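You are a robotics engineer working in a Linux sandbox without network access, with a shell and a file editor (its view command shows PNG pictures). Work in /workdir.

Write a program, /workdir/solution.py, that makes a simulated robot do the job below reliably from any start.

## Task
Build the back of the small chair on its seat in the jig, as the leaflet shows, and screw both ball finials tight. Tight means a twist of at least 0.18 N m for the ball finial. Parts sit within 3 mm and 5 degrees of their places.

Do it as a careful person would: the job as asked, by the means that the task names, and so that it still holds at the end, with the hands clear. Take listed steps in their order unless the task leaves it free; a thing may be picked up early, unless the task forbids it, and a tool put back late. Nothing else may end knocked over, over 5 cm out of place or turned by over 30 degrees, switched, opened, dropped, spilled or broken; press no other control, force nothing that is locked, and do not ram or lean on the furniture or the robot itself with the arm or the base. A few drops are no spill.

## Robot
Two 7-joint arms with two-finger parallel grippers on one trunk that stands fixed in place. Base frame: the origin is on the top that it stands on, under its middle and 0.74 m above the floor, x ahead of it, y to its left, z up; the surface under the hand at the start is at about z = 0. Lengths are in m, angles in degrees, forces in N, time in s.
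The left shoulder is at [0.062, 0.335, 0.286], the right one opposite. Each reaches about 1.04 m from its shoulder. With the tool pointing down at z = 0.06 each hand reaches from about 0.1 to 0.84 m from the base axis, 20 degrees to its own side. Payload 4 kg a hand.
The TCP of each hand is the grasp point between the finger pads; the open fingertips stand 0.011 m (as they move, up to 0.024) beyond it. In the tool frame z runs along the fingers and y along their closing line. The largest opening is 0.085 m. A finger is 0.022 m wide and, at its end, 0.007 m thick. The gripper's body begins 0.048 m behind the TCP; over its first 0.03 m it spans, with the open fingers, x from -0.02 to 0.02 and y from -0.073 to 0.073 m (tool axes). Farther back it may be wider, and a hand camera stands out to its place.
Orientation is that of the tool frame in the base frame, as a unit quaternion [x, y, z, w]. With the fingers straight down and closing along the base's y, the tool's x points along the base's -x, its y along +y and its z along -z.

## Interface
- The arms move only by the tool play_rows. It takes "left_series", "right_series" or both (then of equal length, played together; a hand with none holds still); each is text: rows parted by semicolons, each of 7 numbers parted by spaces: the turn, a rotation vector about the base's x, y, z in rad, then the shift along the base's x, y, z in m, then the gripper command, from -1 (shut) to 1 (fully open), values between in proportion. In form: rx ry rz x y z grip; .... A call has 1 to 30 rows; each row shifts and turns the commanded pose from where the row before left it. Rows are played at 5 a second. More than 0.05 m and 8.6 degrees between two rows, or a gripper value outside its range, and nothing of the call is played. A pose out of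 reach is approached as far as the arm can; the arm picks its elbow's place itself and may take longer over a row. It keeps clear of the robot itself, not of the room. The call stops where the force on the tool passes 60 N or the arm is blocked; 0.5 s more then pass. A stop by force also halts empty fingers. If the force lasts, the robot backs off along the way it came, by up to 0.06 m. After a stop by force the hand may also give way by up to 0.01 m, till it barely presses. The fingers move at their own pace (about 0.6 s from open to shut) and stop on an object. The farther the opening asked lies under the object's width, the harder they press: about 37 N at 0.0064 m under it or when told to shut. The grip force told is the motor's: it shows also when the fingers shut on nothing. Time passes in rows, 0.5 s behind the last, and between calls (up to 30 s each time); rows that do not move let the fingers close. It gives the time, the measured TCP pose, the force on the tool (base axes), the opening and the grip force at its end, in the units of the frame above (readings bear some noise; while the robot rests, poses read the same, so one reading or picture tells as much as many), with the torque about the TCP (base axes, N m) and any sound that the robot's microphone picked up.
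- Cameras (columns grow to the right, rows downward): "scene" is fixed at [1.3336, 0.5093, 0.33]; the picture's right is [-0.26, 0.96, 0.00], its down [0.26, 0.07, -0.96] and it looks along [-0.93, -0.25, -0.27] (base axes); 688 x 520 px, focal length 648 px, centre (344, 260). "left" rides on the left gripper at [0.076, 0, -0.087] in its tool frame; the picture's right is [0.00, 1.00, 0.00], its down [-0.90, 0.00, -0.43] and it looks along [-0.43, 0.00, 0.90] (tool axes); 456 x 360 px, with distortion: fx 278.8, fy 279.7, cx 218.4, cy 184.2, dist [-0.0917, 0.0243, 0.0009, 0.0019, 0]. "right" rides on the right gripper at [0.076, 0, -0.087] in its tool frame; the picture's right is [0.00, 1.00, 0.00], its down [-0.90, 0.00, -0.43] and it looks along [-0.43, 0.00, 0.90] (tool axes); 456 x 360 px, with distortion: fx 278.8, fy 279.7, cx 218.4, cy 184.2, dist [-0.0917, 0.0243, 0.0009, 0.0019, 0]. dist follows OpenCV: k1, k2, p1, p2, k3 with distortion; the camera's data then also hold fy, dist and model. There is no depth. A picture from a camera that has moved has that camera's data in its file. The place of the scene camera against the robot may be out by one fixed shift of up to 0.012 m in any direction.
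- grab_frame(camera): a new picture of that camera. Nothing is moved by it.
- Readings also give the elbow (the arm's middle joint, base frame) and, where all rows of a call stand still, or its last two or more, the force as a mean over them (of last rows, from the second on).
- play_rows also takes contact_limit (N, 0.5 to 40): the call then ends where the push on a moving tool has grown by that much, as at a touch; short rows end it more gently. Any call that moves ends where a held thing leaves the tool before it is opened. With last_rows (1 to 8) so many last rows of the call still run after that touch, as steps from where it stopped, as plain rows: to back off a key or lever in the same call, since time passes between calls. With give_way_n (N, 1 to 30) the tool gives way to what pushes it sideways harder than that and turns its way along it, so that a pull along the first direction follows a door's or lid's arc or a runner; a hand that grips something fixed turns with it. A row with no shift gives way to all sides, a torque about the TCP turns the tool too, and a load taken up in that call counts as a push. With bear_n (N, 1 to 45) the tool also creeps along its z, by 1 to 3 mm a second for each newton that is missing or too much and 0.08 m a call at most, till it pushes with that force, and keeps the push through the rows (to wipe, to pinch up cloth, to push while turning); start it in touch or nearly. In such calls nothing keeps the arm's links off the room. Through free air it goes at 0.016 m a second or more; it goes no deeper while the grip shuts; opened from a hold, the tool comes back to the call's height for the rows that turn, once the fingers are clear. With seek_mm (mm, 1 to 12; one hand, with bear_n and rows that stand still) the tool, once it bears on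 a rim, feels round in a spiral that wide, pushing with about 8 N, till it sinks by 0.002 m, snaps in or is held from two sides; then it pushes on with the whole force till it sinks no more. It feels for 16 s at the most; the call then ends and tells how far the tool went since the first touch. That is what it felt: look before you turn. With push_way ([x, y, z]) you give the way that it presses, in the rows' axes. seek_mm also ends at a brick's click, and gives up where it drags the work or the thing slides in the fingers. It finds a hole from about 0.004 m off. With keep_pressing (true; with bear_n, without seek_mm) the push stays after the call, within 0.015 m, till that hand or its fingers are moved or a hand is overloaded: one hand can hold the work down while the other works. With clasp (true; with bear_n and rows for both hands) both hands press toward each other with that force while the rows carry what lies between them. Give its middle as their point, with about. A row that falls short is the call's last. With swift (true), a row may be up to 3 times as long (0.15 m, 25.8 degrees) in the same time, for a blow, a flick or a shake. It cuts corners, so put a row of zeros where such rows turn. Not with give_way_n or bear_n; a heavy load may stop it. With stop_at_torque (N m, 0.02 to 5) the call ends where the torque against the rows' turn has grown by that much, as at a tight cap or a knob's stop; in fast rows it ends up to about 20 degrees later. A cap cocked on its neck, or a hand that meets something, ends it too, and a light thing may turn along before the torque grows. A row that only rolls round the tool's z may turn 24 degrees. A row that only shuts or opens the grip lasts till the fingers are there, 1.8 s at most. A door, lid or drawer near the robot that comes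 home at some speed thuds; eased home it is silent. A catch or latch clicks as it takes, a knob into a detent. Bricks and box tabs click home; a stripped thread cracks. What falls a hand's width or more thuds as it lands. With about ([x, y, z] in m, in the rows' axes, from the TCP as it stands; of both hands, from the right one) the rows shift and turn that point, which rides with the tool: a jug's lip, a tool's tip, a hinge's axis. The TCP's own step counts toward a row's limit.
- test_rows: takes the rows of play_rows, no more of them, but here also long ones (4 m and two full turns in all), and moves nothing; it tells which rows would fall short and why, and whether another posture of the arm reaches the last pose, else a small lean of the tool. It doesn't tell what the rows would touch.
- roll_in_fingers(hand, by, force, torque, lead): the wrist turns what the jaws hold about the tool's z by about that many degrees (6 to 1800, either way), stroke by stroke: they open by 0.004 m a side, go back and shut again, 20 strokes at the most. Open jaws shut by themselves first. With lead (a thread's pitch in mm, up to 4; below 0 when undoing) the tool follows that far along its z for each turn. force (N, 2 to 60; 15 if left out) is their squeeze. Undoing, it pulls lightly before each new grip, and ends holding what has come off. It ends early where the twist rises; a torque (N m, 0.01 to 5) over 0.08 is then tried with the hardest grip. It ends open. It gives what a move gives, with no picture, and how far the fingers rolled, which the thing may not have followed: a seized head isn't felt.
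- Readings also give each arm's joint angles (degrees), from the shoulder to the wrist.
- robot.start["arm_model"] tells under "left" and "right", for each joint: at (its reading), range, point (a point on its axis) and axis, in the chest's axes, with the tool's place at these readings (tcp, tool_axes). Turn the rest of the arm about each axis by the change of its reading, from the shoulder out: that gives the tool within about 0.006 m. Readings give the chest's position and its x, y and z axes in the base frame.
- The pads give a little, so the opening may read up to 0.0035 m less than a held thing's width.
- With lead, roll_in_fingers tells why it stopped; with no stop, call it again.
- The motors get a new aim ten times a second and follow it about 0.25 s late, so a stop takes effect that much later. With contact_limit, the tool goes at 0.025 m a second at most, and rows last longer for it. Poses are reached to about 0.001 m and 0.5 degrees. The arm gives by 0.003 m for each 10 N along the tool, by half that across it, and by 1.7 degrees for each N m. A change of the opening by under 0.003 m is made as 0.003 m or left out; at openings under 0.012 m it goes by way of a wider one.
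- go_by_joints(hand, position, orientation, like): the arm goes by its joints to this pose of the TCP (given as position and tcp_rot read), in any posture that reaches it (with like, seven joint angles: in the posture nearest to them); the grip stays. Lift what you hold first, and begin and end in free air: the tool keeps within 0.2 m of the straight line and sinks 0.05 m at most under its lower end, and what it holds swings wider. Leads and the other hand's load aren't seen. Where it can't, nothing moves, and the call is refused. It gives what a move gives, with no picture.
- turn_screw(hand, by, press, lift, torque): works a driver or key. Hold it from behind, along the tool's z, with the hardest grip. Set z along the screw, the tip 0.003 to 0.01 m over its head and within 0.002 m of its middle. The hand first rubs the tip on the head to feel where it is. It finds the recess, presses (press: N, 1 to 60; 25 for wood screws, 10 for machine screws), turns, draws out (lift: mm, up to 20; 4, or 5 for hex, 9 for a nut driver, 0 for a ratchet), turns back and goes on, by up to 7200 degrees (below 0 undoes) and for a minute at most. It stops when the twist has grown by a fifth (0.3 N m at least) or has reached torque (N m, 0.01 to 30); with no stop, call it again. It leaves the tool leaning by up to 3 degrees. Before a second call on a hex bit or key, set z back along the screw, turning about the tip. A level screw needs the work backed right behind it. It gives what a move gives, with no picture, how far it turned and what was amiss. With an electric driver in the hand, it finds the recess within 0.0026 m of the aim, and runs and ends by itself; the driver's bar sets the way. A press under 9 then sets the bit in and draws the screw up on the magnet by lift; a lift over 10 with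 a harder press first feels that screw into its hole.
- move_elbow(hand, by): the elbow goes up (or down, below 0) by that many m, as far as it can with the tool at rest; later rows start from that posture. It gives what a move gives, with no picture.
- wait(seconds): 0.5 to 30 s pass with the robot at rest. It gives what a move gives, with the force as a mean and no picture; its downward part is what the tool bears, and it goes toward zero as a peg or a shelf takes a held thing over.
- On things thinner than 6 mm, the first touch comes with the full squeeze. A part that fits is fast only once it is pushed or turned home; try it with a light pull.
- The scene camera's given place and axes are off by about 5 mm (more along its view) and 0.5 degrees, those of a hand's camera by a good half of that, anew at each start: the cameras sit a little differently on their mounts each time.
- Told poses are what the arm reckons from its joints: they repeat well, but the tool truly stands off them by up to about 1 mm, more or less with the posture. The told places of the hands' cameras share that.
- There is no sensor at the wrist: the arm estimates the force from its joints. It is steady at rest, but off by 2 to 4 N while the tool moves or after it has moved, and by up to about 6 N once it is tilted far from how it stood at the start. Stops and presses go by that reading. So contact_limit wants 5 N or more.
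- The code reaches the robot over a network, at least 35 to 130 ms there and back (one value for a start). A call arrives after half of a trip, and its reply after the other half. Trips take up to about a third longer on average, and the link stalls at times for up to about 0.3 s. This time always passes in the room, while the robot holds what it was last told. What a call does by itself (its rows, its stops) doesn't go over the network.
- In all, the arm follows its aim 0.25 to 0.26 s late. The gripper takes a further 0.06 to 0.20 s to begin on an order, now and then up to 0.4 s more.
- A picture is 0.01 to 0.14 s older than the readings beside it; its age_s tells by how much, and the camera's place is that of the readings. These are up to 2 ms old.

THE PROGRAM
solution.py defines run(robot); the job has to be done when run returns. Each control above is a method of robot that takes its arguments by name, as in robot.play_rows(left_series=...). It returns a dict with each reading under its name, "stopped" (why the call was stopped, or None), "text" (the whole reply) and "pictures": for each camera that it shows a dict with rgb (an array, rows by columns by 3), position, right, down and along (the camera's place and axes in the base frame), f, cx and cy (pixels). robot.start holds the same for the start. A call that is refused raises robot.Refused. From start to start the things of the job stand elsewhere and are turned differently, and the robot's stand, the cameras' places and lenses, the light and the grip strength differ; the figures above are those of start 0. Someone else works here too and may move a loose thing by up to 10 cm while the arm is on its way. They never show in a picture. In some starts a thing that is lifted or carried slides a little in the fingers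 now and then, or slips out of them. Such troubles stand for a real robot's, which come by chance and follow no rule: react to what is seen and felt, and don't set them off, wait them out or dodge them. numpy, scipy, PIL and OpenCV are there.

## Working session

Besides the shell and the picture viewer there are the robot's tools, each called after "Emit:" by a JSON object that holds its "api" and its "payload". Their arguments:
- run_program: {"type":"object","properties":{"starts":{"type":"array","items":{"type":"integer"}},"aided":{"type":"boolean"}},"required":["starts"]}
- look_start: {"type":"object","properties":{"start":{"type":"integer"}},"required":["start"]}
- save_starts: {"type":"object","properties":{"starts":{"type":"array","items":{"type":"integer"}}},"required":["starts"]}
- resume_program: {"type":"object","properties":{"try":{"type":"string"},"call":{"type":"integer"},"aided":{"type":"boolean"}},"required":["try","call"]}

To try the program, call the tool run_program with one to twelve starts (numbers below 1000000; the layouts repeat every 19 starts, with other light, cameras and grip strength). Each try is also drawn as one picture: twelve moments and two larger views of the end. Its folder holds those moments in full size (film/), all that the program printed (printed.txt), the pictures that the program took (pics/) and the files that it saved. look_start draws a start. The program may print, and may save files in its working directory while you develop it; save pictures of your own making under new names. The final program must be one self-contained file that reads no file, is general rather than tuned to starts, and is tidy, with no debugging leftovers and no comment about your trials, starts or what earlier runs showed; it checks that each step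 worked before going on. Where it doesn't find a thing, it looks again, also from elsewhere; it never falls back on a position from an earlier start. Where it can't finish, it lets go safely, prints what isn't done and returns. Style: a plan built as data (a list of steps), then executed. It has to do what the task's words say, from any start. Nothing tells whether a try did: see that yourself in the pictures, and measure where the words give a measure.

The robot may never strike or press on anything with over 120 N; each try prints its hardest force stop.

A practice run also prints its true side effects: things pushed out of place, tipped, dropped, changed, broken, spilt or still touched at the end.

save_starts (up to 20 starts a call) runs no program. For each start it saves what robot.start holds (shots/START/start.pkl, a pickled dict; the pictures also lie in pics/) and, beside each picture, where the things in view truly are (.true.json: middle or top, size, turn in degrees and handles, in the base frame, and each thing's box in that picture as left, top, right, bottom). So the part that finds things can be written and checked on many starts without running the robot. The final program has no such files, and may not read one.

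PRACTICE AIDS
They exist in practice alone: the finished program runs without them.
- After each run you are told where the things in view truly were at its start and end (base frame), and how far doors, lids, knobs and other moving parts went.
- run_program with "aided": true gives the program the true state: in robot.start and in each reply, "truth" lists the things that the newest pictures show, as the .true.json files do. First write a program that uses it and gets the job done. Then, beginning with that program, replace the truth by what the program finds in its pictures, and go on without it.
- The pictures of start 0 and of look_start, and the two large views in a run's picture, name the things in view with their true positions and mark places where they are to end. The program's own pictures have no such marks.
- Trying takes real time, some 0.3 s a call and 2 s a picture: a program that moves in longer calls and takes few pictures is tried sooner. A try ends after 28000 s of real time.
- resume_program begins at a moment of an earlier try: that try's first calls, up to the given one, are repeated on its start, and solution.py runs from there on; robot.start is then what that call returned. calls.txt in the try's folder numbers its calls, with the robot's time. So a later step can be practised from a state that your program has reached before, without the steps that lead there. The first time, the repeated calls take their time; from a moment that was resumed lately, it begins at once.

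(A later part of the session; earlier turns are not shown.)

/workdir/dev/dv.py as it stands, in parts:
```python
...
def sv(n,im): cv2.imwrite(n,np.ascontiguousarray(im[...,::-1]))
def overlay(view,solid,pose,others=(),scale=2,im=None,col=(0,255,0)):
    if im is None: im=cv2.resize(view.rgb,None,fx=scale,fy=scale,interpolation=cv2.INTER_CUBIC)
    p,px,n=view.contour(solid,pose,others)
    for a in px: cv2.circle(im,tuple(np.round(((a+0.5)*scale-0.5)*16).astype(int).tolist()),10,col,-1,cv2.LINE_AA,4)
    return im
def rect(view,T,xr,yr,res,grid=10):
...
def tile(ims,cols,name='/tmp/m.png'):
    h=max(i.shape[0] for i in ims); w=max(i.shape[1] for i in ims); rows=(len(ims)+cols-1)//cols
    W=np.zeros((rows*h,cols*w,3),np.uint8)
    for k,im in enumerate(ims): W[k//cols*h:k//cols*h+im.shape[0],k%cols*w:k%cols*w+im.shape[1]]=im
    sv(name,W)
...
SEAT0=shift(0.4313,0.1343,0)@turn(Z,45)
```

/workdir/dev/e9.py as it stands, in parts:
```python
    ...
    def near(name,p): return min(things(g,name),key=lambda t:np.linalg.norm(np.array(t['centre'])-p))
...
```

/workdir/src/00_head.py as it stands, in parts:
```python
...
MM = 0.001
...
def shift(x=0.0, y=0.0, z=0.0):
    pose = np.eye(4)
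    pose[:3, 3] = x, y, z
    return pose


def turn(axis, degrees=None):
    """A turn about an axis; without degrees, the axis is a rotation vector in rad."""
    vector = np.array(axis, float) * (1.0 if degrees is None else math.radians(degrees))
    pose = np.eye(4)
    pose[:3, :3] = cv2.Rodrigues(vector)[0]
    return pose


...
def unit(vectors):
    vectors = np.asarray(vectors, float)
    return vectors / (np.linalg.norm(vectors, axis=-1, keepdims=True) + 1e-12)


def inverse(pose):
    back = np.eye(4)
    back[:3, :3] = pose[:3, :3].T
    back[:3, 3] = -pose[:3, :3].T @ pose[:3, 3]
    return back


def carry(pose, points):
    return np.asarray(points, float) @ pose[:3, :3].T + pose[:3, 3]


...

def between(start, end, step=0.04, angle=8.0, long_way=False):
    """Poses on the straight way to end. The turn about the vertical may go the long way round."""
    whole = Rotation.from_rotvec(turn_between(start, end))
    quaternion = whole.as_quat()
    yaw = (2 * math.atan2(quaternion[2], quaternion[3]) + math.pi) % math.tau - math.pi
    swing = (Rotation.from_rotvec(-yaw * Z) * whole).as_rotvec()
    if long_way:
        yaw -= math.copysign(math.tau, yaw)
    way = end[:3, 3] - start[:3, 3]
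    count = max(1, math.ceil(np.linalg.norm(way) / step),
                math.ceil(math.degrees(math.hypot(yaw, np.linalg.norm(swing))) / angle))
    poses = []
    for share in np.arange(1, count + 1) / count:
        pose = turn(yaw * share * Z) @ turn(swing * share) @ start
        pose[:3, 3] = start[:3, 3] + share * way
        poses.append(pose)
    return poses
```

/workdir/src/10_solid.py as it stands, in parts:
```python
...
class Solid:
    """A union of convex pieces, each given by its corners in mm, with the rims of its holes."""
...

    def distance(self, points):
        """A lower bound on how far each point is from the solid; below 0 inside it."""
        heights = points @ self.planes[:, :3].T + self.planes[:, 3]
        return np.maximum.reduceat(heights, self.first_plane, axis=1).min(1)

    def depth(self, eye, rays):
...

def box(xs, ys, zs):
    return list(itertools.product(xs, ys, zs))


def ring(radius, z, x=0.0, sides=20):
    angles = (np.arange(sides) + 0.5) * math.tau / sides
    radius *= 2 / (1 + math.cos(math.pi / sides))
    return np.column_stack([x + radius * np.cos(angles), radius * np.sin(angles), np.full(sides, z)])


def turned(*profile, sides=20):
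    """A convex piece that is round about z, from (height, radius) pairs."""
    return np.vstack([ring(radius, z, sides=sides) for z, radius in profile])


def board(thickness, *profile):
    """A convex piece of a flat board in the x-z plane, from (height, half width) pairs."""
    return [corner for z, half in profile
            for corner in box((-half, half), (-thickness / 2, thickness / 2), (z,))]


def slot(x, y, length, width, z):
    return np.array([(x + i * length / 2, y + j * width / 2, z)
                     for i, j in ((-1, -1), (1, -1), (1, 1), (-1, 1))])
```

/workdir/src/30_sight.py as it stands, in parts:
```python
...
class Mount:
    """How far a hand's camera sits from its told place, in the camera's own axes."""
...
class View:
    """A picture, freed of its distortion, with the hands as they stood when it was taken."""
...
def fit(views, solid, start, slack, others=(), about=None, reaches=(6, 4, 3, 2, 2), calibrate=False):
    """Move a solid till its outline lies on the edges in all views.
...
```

View /tmp/m.png

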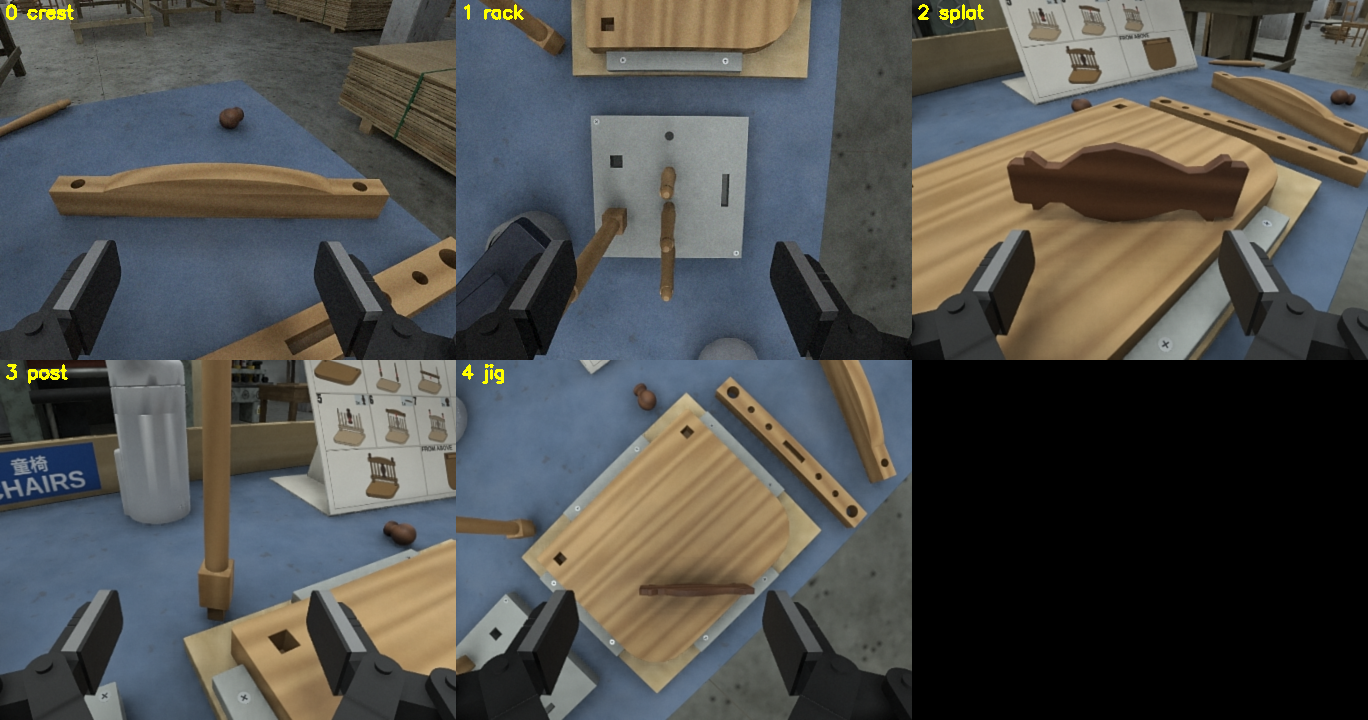

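```bash
cd /workdir && cat > /tmp/t1.py <<'EOF'
exec(open('src/00_head.py').read()+open('src/10_solid.py').read()+open('src/30_sight.py').read()+open('dev/dv.py').read())
S=pickle.load(open('runs/017_start0/shots.pkl','rb'))
ML=Mount(); m=pickle.load(open('/tmp/m0.pkl','rb')); print(m); ML.error=np.array(m) if not hasattr(m,'error') else m.error
MR=Mount()
for i in (0,2,3):
    for t in S[i]['truth']: print(i,t['name'],t['centre'],t['size'],t['yaw'],t['tilt'])
mort=Solid([box((-150,150),(-60,120),(12,37))],holes=[(slot(x,95,14.6,14.6,37),Z) for x in(-125,125)],spacing=3)
mort.edges=mort.edges[:0]
v=View(S[4]['pic'],MR,[])
f=fit([v],mort,SEAT0,(0,0,0,0,0,0),calibrate=True); print(f.quality,MR.error*1000)
v0=View(S[0]['pic'],ML,[]); v2=View(S[2]['pic'],MR,[]); v3=View(S[3]['pic'],MR,[]); v1=View(S[1]['pic'],ML,[])
Tc=shift(0.699,0.371,0)@turn(Z,23-90)@shift(0,-0.011,0)@turn(X,90)
a=rect(v0,Tc,(-160,160),(-10,60),0.25)
Ts=shift(0.463,0.077-0.004,0.065)@turn(X,90)
b=rect(v2,Ts,(-80,80),(-35,40),0.125)
sv('/tmp/m.png',np.vstack([a[:, :1280],b[:, :1280]]))
sv('/tmp/m2.png',rect(v1,SEAT0@shift(0,0,0.024),(-420,-210),(-100,140),0.3))
EOF
python3 /tmp/t1.py
```

```text
[ 0. -0.  0.  0.  0. -0.]
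0 chair post [0.12, -0.049, 0.123] [0.024, 0.024, 0.233] 45.0 0
0 chair post [0.216, 0.154, 0.117] [0.024, 0.024, 0.233] -172.0 0
0 lower back rail [0.611, 0.271, 0.01] [0.29, 0.03, 0.02] -44.0 0
0 turned spindle [0.144, -0.117, 0.084] [0.017, 0.017, 0.143] 45.0 0
0 turned spindle [0.175, -0.086, 0.084] [0.017, 0.017, 0.143] 45.0 0
0 turned spindle [0.206, -0.055, 0.084] [0.017, 0.017, 0.143] 45.0 0
0 turned spindle [0.745, 0.692, 0.008] [0.017, 0.017, 0.143] -101.0 92
0 vase splat [0.463, 0.077, 0.064] [0.056, 0.008, 0.143] -180.0 87
0 arched crest rail [0.699, 0.371, 0.023] [0.296, 0.022, 0.046] -67.0 0
0 ball finial [0.853, 0.418, 0.013] [0.027, 0.026, 0.038] -98.0 83
0 ball finial [0.391, 0.351, 0.013] [0.027, 0.026, 0.038] 32.0 83
0 small chair seat [0.431, 0.134, 0.025] [0.3, 0.24, 0.025] 45.0 0
0 leaflet [0.411, 0.6, 0.133] [0.42, 0.193, 0.265] 38.0 0
2 chair post [0.12, -0.049, 0.123] [0.024, 0.024, 0.233] 45.0 0
2 chair post [0.216, 0.154, 0.117] [0.024, 0.024, 0.233] -172.0 0
2 lower back rail [0.611, 0.271, 0.01] [0.29, 0.03, 0.02] -44.0 0
2 turned spindle [0.144, -0.117, 0.084] [0.017, 0.017, 0.143] 45.0 0
2 turned spindle [0.175, -0.086, 0.084] [0.017, 0.017, 0.143] 45.0 0
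2 turned spindle [0.206, -0.055, 0.084] [0.017, 0.017, 0.143] 45.0 0
2 turned spindle [0.745, 0.692, 0.008] [0.017, 0.017, 0.143] -101.0 92
2 vase splat [0.463, 0.077, 0.064] [0.056, 0.008, 0.143] -180.0 87
2 arched crest rail [0.699, 0.371, 0.023] [0.296, 0.022, 0.046] -67.0 0
2 ball finial [0.853, 0.418, 0.013] [0.027, 0.026, 0.038] -98.0 83
2 ball finial [0.391, 0.351, 0.013] [0.027, 0.026, 0.038] 32.0 83
2 small chair seat [0.431, 0.134, 0.025] [0.3, 0.24, 0.025] 45.0 0
2 leaflet [0.411, 0.6, 0.133] [0.42, 0.193, 0.265] 38.0 0
3 chair post [0.12, -0.049, 0.123] [0.024, 0.024, 0.233] 45.0 0
3 chair post [0.216, 0.154, 0.117] [0.024, 0.024, 0.233] -172.0 0
3 lower back rail [0.611, 0.271, 0.01] [0.29, 0.03, 0.02] -44.0 0
3 turned spindle [0.144, -0.117, 0.084] [0.017, 0.017, 0.143] 45.0 0
3 turned spindle [0.175, -0.086, 0.084] [0.017, 0.017, 0.143] 45.0 0
3 turned spindle [0.206, -0.055, 0.084] [0.017, 0.017, 0.143] 45.0 0
3 turned spindle [0.745, 0.692, 0.008] [0.017, 0.017, 0.143] -101.0 92
3 vase splat [0.463, 0.077, 0.064] [0.056, 0.008, 0.143] -180.0 87
3 arched crest rail [0.699, 0.371, 0.023] [0.296, 0.022, 0.046] -67.0 0
3 ball finial [0.853, 0.418, 0.013] [0.027, 0.026, 0.038] -98.0 83
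3 ball finial [0.391, 0.351, 0.013] [0.027, 0.026, 0.038] 32.0 83
3 small chair seat [0.431, 0.134, 0.025] [0.3, 0.24, 0.025] 45.0 0
3 leaflet [0.411, 0.6, 0.133] [0.42, 0.193, 0.265] 38.0 0
0.6885428035823422 [ 1.38 -0.55 -1.1   1.23  1.88  0.73]
```

View /tmp/m.png

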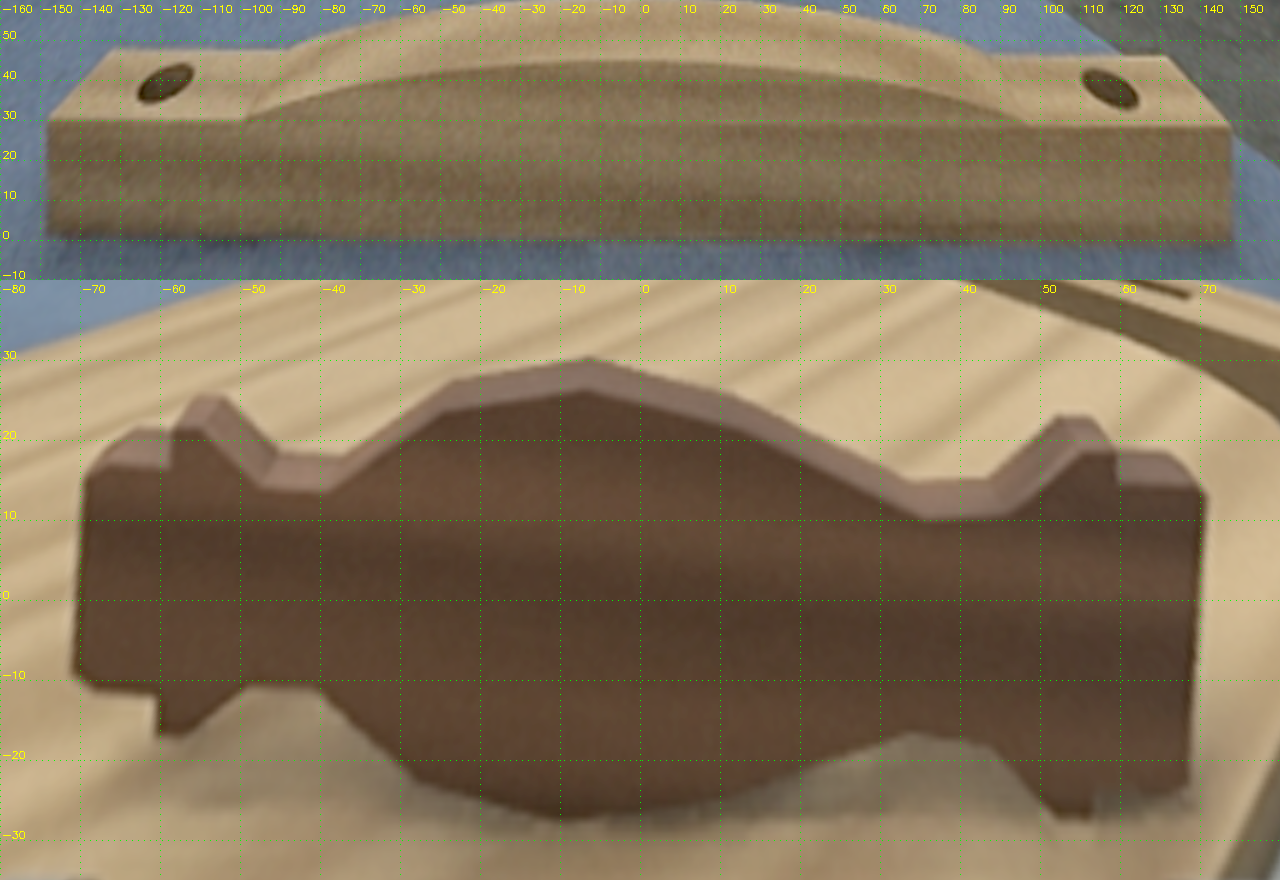

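View /tmp/m2.png

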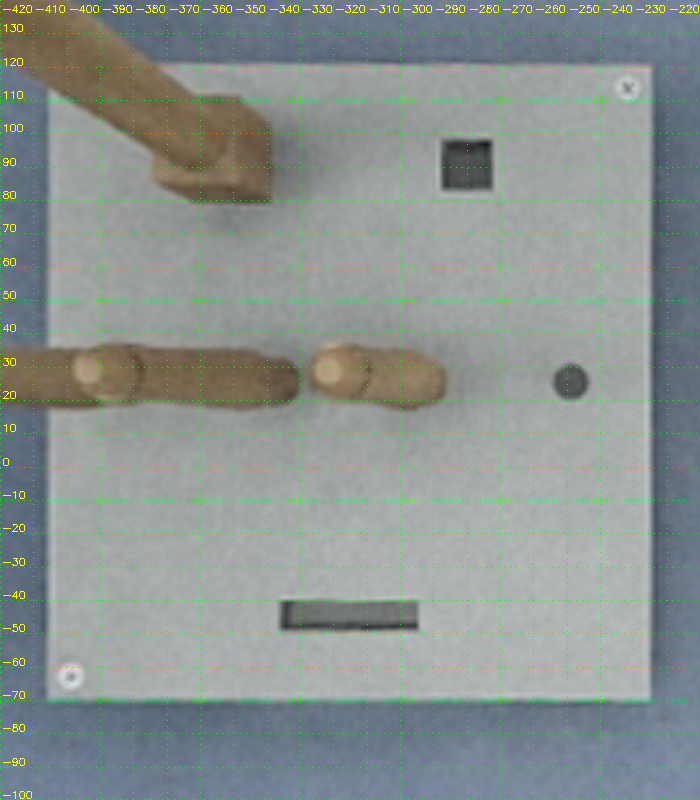

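```bash
cd /workdir && cat > src/20_kit.py <<'EOF'
def hole(diameter, x, z, y=0.0):
    return ring(diameter / 2, z, x, sides=12) + (0, y, 0)


def place(x, y, z):
    return shift(x * MM, y * MM, z * MM)


def half_turns(count):
    return [turn(Z, 360 * i / count) for i in range(count)]


# A grip: a point on the part's middle line (mm), the closing line, the width there (mm), a cost.
Grip = namedtuple("Grip", "point across width cost")


class Kind:
    """A kind of part. Its z points up in the chair, from its foot; symmetry counts its like turns."""

    def __init__(self, name, solid, symmetry, grips):
        self.name, self.solid, self.grips = name, solid, [Grip(*grip) for grip in grips]
        self.alike = half_turns(symmetry)
        self.round = symmetry > 4
        self.size = solid.high - solid.low
        self.axis = np.eye(3)[np.argmax(self.size)]


POST = Kind("post", Solid([
    box((-7, 7), (-7, 7), (0, 18)),
    box((-12, 12), (-12, 12), (18, 48)) + box((-10, 10), (-10, 10), (52,)),
    turned((52, 9), (193, 8)), turned((193, 6), (220, 6), (222, 4.5)),
    turned((222, 2.5), (233, 2.5), sides=8)], spacing=3), 4,
    [((0, 0, z), across, 16.5, cost + extra) for z, cost in ((182, 0), (150, 1), (110, 1), (75, 2))
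     for across, extra in ((X, 0), (unit(X + Y), 1))])

SPINDLE = Kind("spindle", Solid([
    turned((0, 3.5), (2, 5), (12, 5)), turned((12, 6.5), (15, 7.5), (19, 7.5), (23, 6)),
    turned((23, 6), (29, 7), (47, 8.5), (100, 6)), turned((100, 6), (132, 6)),
    turned((132, 4.5), (139, 4.5), (143, 2.5))], spacing=2.5), 24,
    [((0, 0, 116), X, 12, 0), ((0, 0, 85), X, 14, 1.5), ((0, 0, 47), X, 17, 2)])

SPLAT = Kind("splat", Solid([
    board(8, (0, 18.5), (2, 20), (12, 20)), board(8, (12, 24), (16, 24), (25, 15.5)),
    board(8, (25, 15.5), (35, 14)), board(8, (35, 14), (60, 24.5), (78, 28), (97, 24), (110, 13)),
    board(8, (110, 13), (119, 13)), board(8, (119, 13), (128, 20), (132, 20)),
    board(8, (132, 15), (141, 15), (143, 13.5))], spacing=3), 2,
    [((0, 0, 111), Y, 8, 0), ((0, 0, 78), Y, 8, 1), ((0, 0, 78), X, 56, 1),
     ((0, 0, 130), X, 40, 2), ((0, 0, 14), X, 48, 3)])

RAIL = Kind("lower rail", Solid(
    [box((-145, 145), (-15, 15), (0, 20))],
    [(hole(18.8, x, z), facing) for x in (-125, 125) for z, facing in ((20, Z), (0, -Z))]
    + [(hole(10.6, x, 20), Z) for x in (-88, -52, 52, 88)] + [(slot(0, 0, 40.8, 8.8, 20), Z)],
    spacing=4), 2,
    [((x, 0, 10), across, width, abs(x) / 30) for x in (0, -35, 35, -70, 70)
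     for across, width in ((Y, 30), (Z, 20))])

CREST = Kind("crest rail", Solid(
    [box((-148, 148), (-11, 11), (0, 30)),
     [(x, y, 46 - 16 * (x / 98) ** 2) for x in range(-98, 99, 14) for y in (-11, 11)]],
    [(hole(12.8, x, z), facing) for x in (-125, 125) for z, facing in ((30, Z), (0, -Z))],
    spacing=4), 2,
    [((x, 0, 24), Y, 22, abs(x) / 30) for x in (0, -35, 35, -70, 70)] + [((0, 0, 23), Z, 46, 0)])

BALL = 25  # the height of a finial's ball over its base, in mm
FINIAL = Kind("finial", Solid([
    turned((0, 10), (4, 10), (9, 7)), turned((9, 7), (14, 7)),
    turned(*[(BALL - 13.2 * math.cos(a), 13.2 * math.sin(a)) for a in np.linspace(0.55, 2.95, 9)])],
    spacing=2), 24,
    [((0, 0, BALL), X, 26.4, 0)])

# The jig with the seat in it. Its x runs along the chair's back, its y from the front to the back.
SEAT_TOP = 37
SEAT = [(side * x, y, z) for side in (-1, 1) for z in (12, SEAT_TOP) for x, y in
        [(146, 120), (150, 116)]
        + [(90 + 60 * math.cos(a), -60 - 60 * math.sin(a)) for a in np.linspace(0, math.pi / 2, 7)]]
MORTISES = [(slot(x, 95, 14.6, 14.6, SEAT_TOP), Z) for x in (-125, 125)]
JIG = Solid([box((-175, 175), (-145, 145), (0, 12)), SEAT]
            + [box((side * 150.5, side * 170.5), (-60, 100), (12, 24)) for side in (-1, 1)]
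            + [box((-80, 80), (side * 120.5, side * 140.5), (12, 24)) for side in (-1, 1)],
            MORTISES, spacing=6)

RACK = Solid([box((-90, 90), (-95, 95), (0, 24))], spacing=4)
RACK_HOLES = ([(POST, place(x, 65, 6)) for x in (-35, 35)]
              + [(SPINDLE, place(x, 0, 12)) for x in (-66, -22, 22, 66)] + [(SPLAT, place(0, -70, 12))])

LEAFLET = Solid([box((-210, 210), (-96, 96), (0,)) + box((-210, 210), (-2, 2), (265,))], spacing=8)
TABLE = Solid([box((-2000, 2000), (-2000, 2000), (-50, 0))], spacing=4000)
COLUMN = Solid([turned((0, 48), (350, 48), sides=10)], spacing=15)  # the foot of an arm
MAST = Solid([turned((0, 35), (900, 35), sides=10) + (-30, -15, 0)], spacing=15)

FINGER_REACH = 24  # how far the closed fingertips stand beyond the TCP, in mm


@lru_cache(maxsize=None)
def gripper(width):
    """A hand up to its wrist in the tool frame, at this opening in mm. Its pads come first."""
    half, tip = width / 2, FINGER_REACH - 13 * (max(width - 20, 0) / 65) ** 2
    sides = [[box((-11, 11), (half, half + 7), (tip - 37, tip)),
              box((-13.5, 13.5), (half + 4, half + 12), (tip - 37, tip - 6))
              + box((-13.5, 13.5), (half + 22,), (tip - 32,)),
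              box((-20, 20), (half + 4, half + 30), (tip - 39,))
              + box((-20, 20), (8,), (-55,)) + box((-20, 20), (8, 62 + width / 8), (-70, -92))]]
    pieces = [np.multiply(piece, (1, side, 1)) for piece in sides[0] for side in (-1, 1)]
    return Solid(pieces + [box((-20, 20), (-30, 30), (-48,)) + box((-36, 36), (-38, 38), (-95,)),
                           box((-54, 0), (-19, 19), (-120, -80)),
                           box((30, 98), (-23, 23), (-118, -78)),
                           box((0, 84), (-46, 46), (-170, -133)),
                           turned((-355, 48), (-135, 48), (-100, 40), sides=10)], spacing=7)


EOF
cat > /tmp/t1.py <<'EOF'
import glob
exec(''.join(open(f).read() for f in sorted(glob.glob('src/[0-3]*.py')))+open('dev/dv.py').read())
st=pickle.load(open('shots/0/start.pkl','rb'))
for h in ('left','right'):
    m=st['arm_model'][h]
    for k in m: print(h,k,np.array(m[k]).round(3).tolist())
S=pickle.load(open('runs/008_start0/shots.pkl','rb'))
print([(i,s['tag'],s['cam']) for i,s in enumerate(S)])
def tool(r,h):
    T=shift(*r[h+'_position']); T[:3,:3]=Rotation.from_quat(r[h+'_tcp_rot']).as_matrix(); return T
ims=[]
for s in S:
    v=View(s['pic'],Mount(),[]); im=None
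    for h in('left','right'):
        g=gripper(round(s['read'][h+'_width']*1000)); 
        im=overlay(v,g,tool(s['read'],h),scale=1.5,im=im)
    ims.append((255*(im/255.)**0.6).astype(np.uint8))
tile(ims[:4],2)
print(len(gripper(30).skin),len(gripper(30).planes),[(len(k.solid.skin),len(k.solid.planes),len(k.solid.edges)) for k in (POST,SPINDLE,SPLAT,RAIL,CREST,FINIAL)])
EOF
python3 /tmp/t1.py
```

```text
left at [25.81, 20.11, 55.14, 93.99, -17.01, 74.82, -147.78]
left range [[-175.0, 175.0], [-126.0, 126.0], [-175.0, 175.0], [2.0, 145.0], [-175.0, 175.0], [-117.0, 117.0], [-175.0, 175.0]]
left point [[0.06, 0.33, -0.128], [0.062, 0.335, 0.0], [0.13, 0.309, 0.198], [0.198, 0.272, 0.393], [0.371, 0.374, 0.337], [0.458, 0.428, 0.309], [0.458, 0.428, 0.142]]
left axis [[0.0, 0.0, -1.0], [0.435, 0.9, 0.0], [0.31, -0.15, 0.939], [-0.445, 0.85, 0.282], [0.817, 0.514, -0.261], [-0.533, 0.846, -0.0], [0.001, 0.0, -1.0]]Traceback (most recent call last):
  File "/tmp/t1.py", line 6, in <module>
    for k in m: print(h,k,np.array(m[k]).round(3).tolist())
                          ~~~~~~~~~~~~~~~~~~~~^^^
numpy._core._exceptions._UFuncOutputCastingError: Cannot cast ufunc 'multiply' output from dtype('float64') to dtype('bool') with casting rule 'same_kind'
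```

View /tmp/m.png

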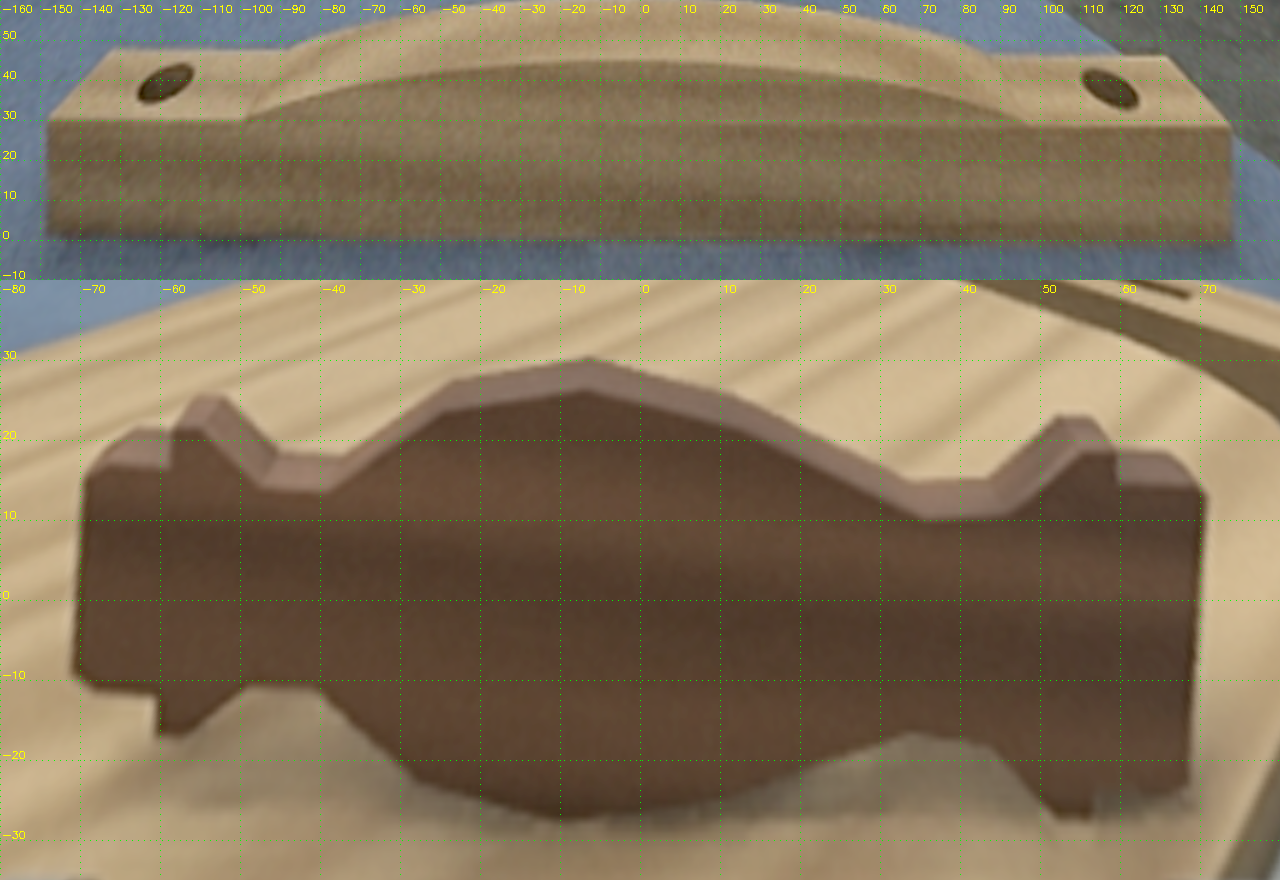

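```bash
cd /workdir && sed -i 's/for k in m: print(h,k,np.array(m\[k\]).round(3).tolist())/print(h,m if h=="right" else {k:m[k] for k in m if k not in ("at","range","point","axis")})/' /tmp/t1.py && python3 /tmp/t1.py
```

```text
left {'slides': [False, False, False, False, False, False, False], 'tcp': [0.4582, 0.4282, -0.0001], 'tool_axes': [[-1.0, 0.0003, -0.0006], [0.0003, 1.0, 0.0001], [0.0006, 0.0001, -1.0]]}
right {'at': [39.45, 18.84, -5.7, 87.79, 1.96, 73.44, 134.66], 'range': [[-175.0, 175.0], [-126.0, 126.0], [-175.0, 175.0], [2.0, 145.0], [-175.0, 175.0], [-117.0, 117.0], [-175.0, 175.0]], 'point': [[0.06, -0.33, -0.1283], [0.0634, -0.3342, 0.0], [0.1199, -0.2959, 0.1991], [0.1679, -0.2482, 0.3985], [0.3037, -0.1014, 0.3393], [0.3749, -0.029, 0.3092], [0.3749, -0.0289, 0.1417]], 'axis': [[0.0, 0.0, 1.0], [-0.6355, 0.7721, 0.0], [-0.2494, -0.2052, -0.9464], [-0.7049, 0.7086, 0.0321], [-0.6731, -0.6826, 0.2847], [-0.7121, 0.702, -0.0006], [-0.0007, 0.0002, 1.0]], 'slides': [False, False, False, False, False, False, False], 'tcp': [0.375, -0.0289, -0.0003], 'tool_axes': [[-1.0, -0.0011, -0.0007], [-0.0011, 1.0, -0.0002], [0.0007, -0.0002, -1.0]]}
[(0, 'open', 'right'), (1, '36', 'right'), (2, 'side', 'right'), (3, 'pre', 'left'), (4, 'around', 'left'), (5, 'held', 'left'), (6, 'low', 'left'), (7, 'let go', 'left'), (8, 'away', 'left'), (9, 'pre', 'left'), (10, 'around', 'left'), (11, 'held', 'left'), (12, 'low', 'left'), (13, 'let go', 'left'), (14, 'away', 'left')]
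1258 88 [(1404, 90, 1492), (1300, 230, 1480), (526, 56, 624), (340, 6, 340), (622, 23, 652), (784, 226, 880)]
```

View /tmp/m.png

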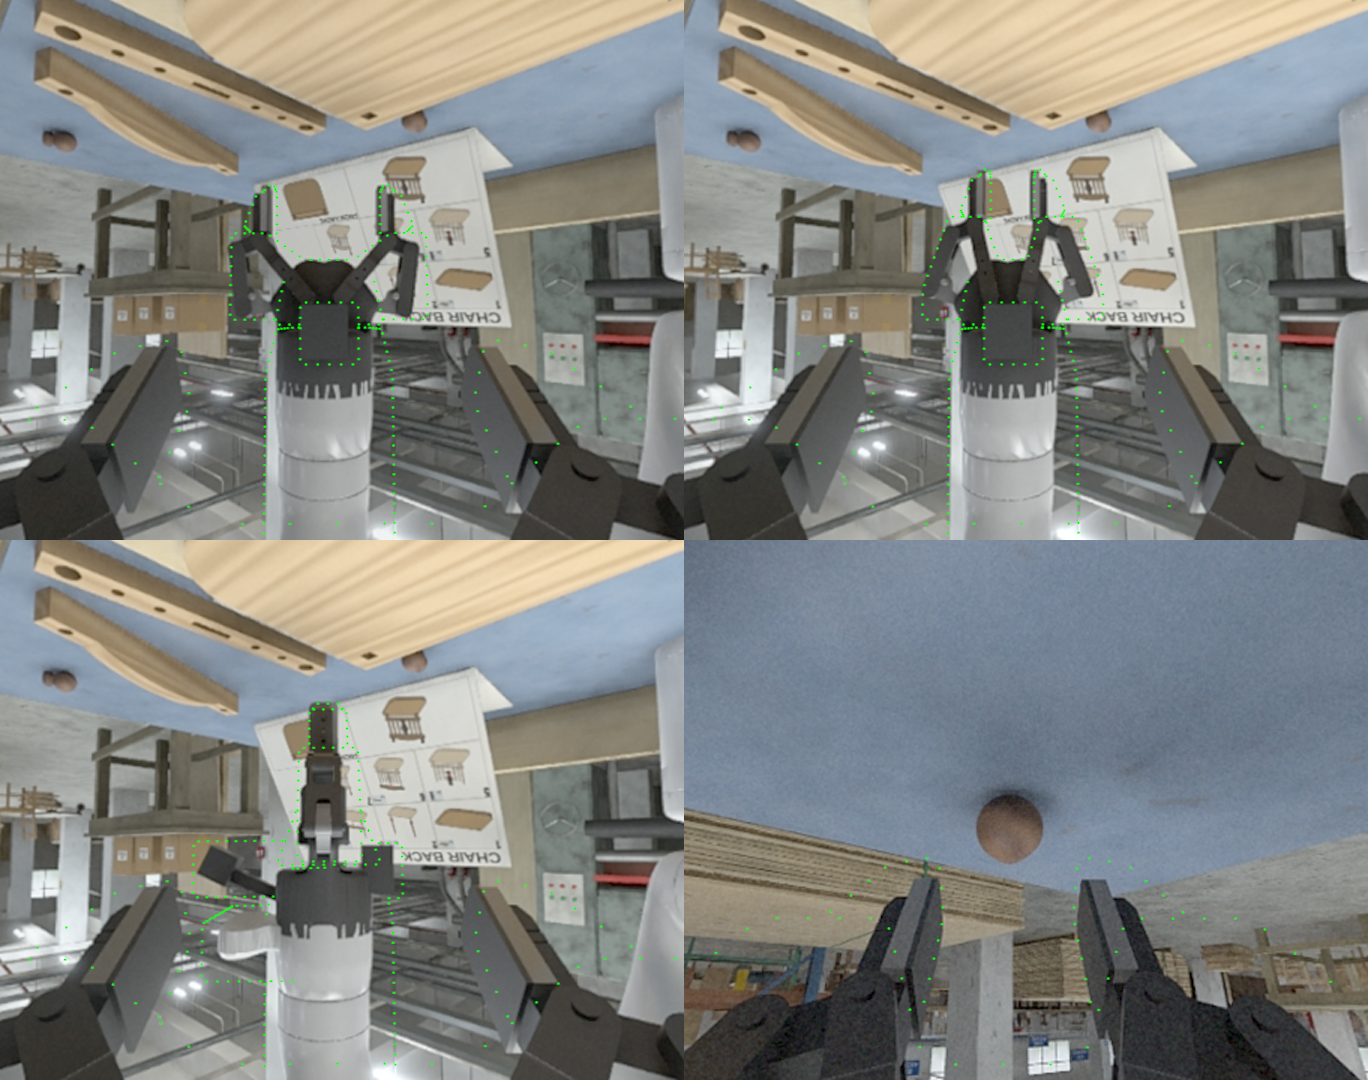

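```bash
cd /workdir && cat dev/e6.py dev/e7.py dev/e8.py; python3 - <<'EOF'
import re
s=open('/workdir/src/00_head.py').read()
i=s.index('def between(')
s=s[:i]+'''def raised(poses, height):
    poses = np.array(poses)
    poses[..., 2, 3] += height
    return poses


def between(start, end, step=0.04, angle=8.0, windings=0):
    """Poses on the straight way to end, with so many extra turns about their own z."""
    swing = unit(np.cross(start[:3, 2], end[:3, 2])) * math.acos(np.clip(start[:3, 2] @ end[:3, 2], -1, 1))
    left = inverse(turn(swing) @ start) @ end
    roll = math.atan2(left[1, 0], left[0, 0]) + windings * math.tau
    way = end[:3, 3] - start[:3, 3]
    count = max(1, math.ceil(np.linalg.norm(way) / step),
                math.ceil(math.degrees(math.hypot(roll, np.linalg.norm(swing))) / angle))
    poses = []
    for share in np.arange(1, count + 1) / count:
        pose = turn(swing * share) @ start @ turn(roll * share * Z)
        pose[:3, 3] = start[:3, 3] + share * way
        poses.append(pose)
    return poses


'''
open('/workdir/src/00_head.py','w').write(s)
s=open('/workdir/src/10_solid.py').read()
s=s.replace('''    def distance(self, points):
        """A lower bound on how far each point is from the solid; below 0 inside it."""
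        heights = points @ self.planes[:, :3].T + self.planes[:, 3]
        return np.maximum.reduceat(heights, self.first_plane, axis=1).min(1)
''','''    def near(self, points, margin):
        """Whether one of these points lies within margin of the solid."""
        points = points[((points > self.low - margin) & (points < self.high + margin)).all(1)]
        heights = points @ self.planes[:, :3].T + self.planes[:, 3]
        return (np.maximum.reduceat(heights, self.first_plane, axis=1) < margin).any()
''')
s=s.replace('''def box(xs''','''class Room:
    """Things to keep clear of, each a solid with its pose."""

    def __init__(self, things):
        skins = [carry(pose, solid.skin) for solid, pose in things]
        self.things = [(solid, inverse(pose), skin) for (solid, pose), skin in zip(things, skins)]
        self.lows = np.array([skin.min(0) for skin in skins]) - 5 * MM
        self.highs = np.array([skin.max(0) for skin in skins]) + 5 * MM

    def clear(self, solid, pose, margin):
        corners = carry(pose, solid.corners)
        close = (self.lows < corners.max(0) + margin) & (self.highs > corners.min(0) - margin)
        back = inverse(pose)
        return not any(other.near(carry(into_other @ pose, solid.skin), margin)
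                       or solid.near(carry(back, skin), margin)
                       for other, into_other, skin in itertools.compress(self.things, close.all(1)))


def box(xs''')
open('/workdir/src/10_solid.py','w').write(s)
EOF
grep -h -i -m3 "roll" -A6 runs/01[0-2]*/printed.txt | cut -c1-400 | head -40
```

```text
def run(robot):
    print([k for k in robot.start.keys()])
    if 'arm_model' not in robot.start:
        robot.start['arm_model']=ARM
    g=mk(robot); A=Arm(g,'left'); B=Arm(g,'right')
    A.open=0.042/0.0425-1
    A.send([np.zeros(6)])
    SEAT=seat_of(g)
    def S(u,v,z): return SEAT+u*U+v*V+[0,0,z]
    t=[t for t in things(g,'finial') if t['centre'][0]>0.6][0]
    c=np.array(t['centre']); a=t['yaw']-90; al=40
    ball=c+dirv(a)*0.006
    R=down(a+180,al); zt=R.apply(Z)
    tcp=ball-zt*0.012+Z*0.003
    A.go(A.ap+Z*0.05); A.go(np.r_[(tcp-zt*0.12)[:2],0.35],R)
    A.go(tcp-zt*0.12+Z*0.1,R); A.go(tcp-zt*0.06,R)
    A.go(tcp,step=0.01,contact_limit=8); A.settle(tcp)
    A.jaws(0)
    bt=A.R.inv().apply(ball-A.p); at=A.R.inv().apply(dirv(a)*np.cos(0.12)+Z*np.sin(0.12))
    A.go(A.ap+Z*0.02,step=0.005); A.go(np.r_[A.ap[:2],0.33]); tell(g,'finial')
    R2=down(-110,al-83)
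    dst=S(0.125,0.095,0.252+0.025)
    goj(g,'left',dst-R2.apply(bt)+Z*0.08,R2); A.ap=A.p; A.aR=A.R; A.go(dst-R2.apply(bt)+Z*0.004,R2,step=0.02); A.settle(dst+Z*0.004,bt); A.look('low'); g.look('scene'); tell(g,'finial')
    A.go(A.ap-Z*0.016,step=0.002,contact_limit=5,free=False); tell(g,'finial'); g.look('scene'); A.look('on')
    A.jaws(0.04); A.look('let go'); tell(g,'finial')
    A.go(A.ap-R2.apply(Z)*0.05,step=0.01); A.look('away'); tell(g,'finial'); g.look('scene')
    R=down(-135)
    A.go(A.ap+Z*0.05); A.go(dst+Z*0.08,R)
    t=[t for t in things(g,'finial') if t['centre'][2]>0.2][0]
    zb=t['foot_top_z'][0]+0.025
    A.go(np.r_[dst[:2],zb+0.010],step=0.01); A.settle(np.r_[dst[:2],zb+0.010]); A.look('around')
    for i in range(3):
        o=g.call('roll_in_fingers',hand='left',by=1800,force=15,torque=0.25,lead=0.8)
        print(o['text']); tell(g,'finial')
        A.look('rolled')
        if 'twist' in o['text'] or o['stopped']: break
    g.look('scene')
    g.save()
def run(robot):
    g=mk(robot); A=Arm(g,'left'); B=Arm(g,'right')
    A.open=-1
    def rep(tag):
        o=g.call('wait',seconds=0.5)
        f=[t for t in things(g,'finial') if t['centre'][2]>0.2][0]; p=[t for t in things(g,'post') if t['centre'][0]>0.4][0]
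        R=A.R.as_matrix()
        print(tag,'tool yaw %.1f'%np.degrees(math.atan2(R[1,0],R[0,0])),'T',o['left_ft_torque'],'finial',f['yaw'],f['foot_top_z'],'post',p['yaw'],[ (k,v) for k,v in o.items() if 'sound' in k or 'heard' in k])
    def rows(n,d):
        return g.call('play_rows',left_series='; '.join(['0 0 %f 0 0 0 -1'%np.radians(d)]*n))
    rep('open'); rows(1,0); rep('shut')
    print(g.last['left_joint angles'])
    rows(1,0)
    for i in range(16):
        o=rows(3,-1.6); rep('on')
        if 'crack' in o['text'] or o['stopped']: print(o['text'][-300:]); break
    g.call('play_rows',left_series='0 0 0 0 0 0 0')
def run(robot):
    g=mk(robot); A=Arm(g,'left'); B=Arm(g,'right')
    SEAT=seat_of(g)
    def S(u,v,z): return SEAT+u*U+v*V+[0,0,z]
    B.go(B.p+[0,0,0.05]); B.go([0.4,-0.45,0.36],down(-80))
    A.go([0.42,0.3,0.35],down(-60))
    R=down(-135)
    A.go([0.3,0.0,0.35],R)
    A.look('rack')
    for name,(u,v,z) in dict(post2=(-0.28,0.09,0.2),post1=(-0.35,0.09,0.2),sp=(-0.381,0.025,0.14),splat=(-0.315,-0.045,0.135)).items():
        p=S(u,v,0.35); d=p-A.ap
        o=robot.test_rows(left_series='0 0 0 %f %f %f 1; 0 0 0 0 0 %f 1'%(*d,z-0.35))
        print(name,p,o['text'])
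    A.go(S(-0.35,0.09,0.35)); g.look('scene'); print(g.last['left_elbow'])
    A.go(S(-0.381,0.025,0.35)); g.look('scene'); print(g.last['left_elbow'])
    A.go(S(-0.381,0.025,0.28),contact_limit=10); g.look('scene'); print(g.last['left_elbow'])
    Rb=down(170,80)
    goj(g,'right',np.array([0.55,-0.25,0.35]),Rb); B.look('side')
    g.save()
fingers rolled: 990.0
strokes: 6
      TRUE ball finial [0.452, 0.29, 0.264] -109.0 0 [0.245, 0.283]
      TRUE ball finial [0.391, 0.351, 0.013] 32.0 83 [-0.002, 0.028]
t: 411.6
left_position: [0.4519, 0.2913, 0.2787]
left_tcp_rot: [0.378, 0.926, -0.008, 0.005]
--
fingers rolled: 720.0
strokes: 5
      TRUE ball finial [0.453, 0.29, 0.262] -108.0 0 [0.243, 0.281]
      TRUE ball finial [0.391, 0.351, 0.013] 32.0 83 [-0.002, 0.028]
t: 465.8
left_position: [0.4513, 0.2918, 0.2774]
left_tcp_rot: [-0.52, 0.854, -0.005, 0.001]
--
fingers rolled: 451.0
strokes: 5
stopped: the twist at the wrist rose to the torque asked for
      TRUE ball finial [0.452, 0.29, 0.261] 139.0 0 [0.242, 0.28]
      TRUE ball finial [0.391, 0.351, 0.013] 32.0 83 [-0.002, 0.028]
```

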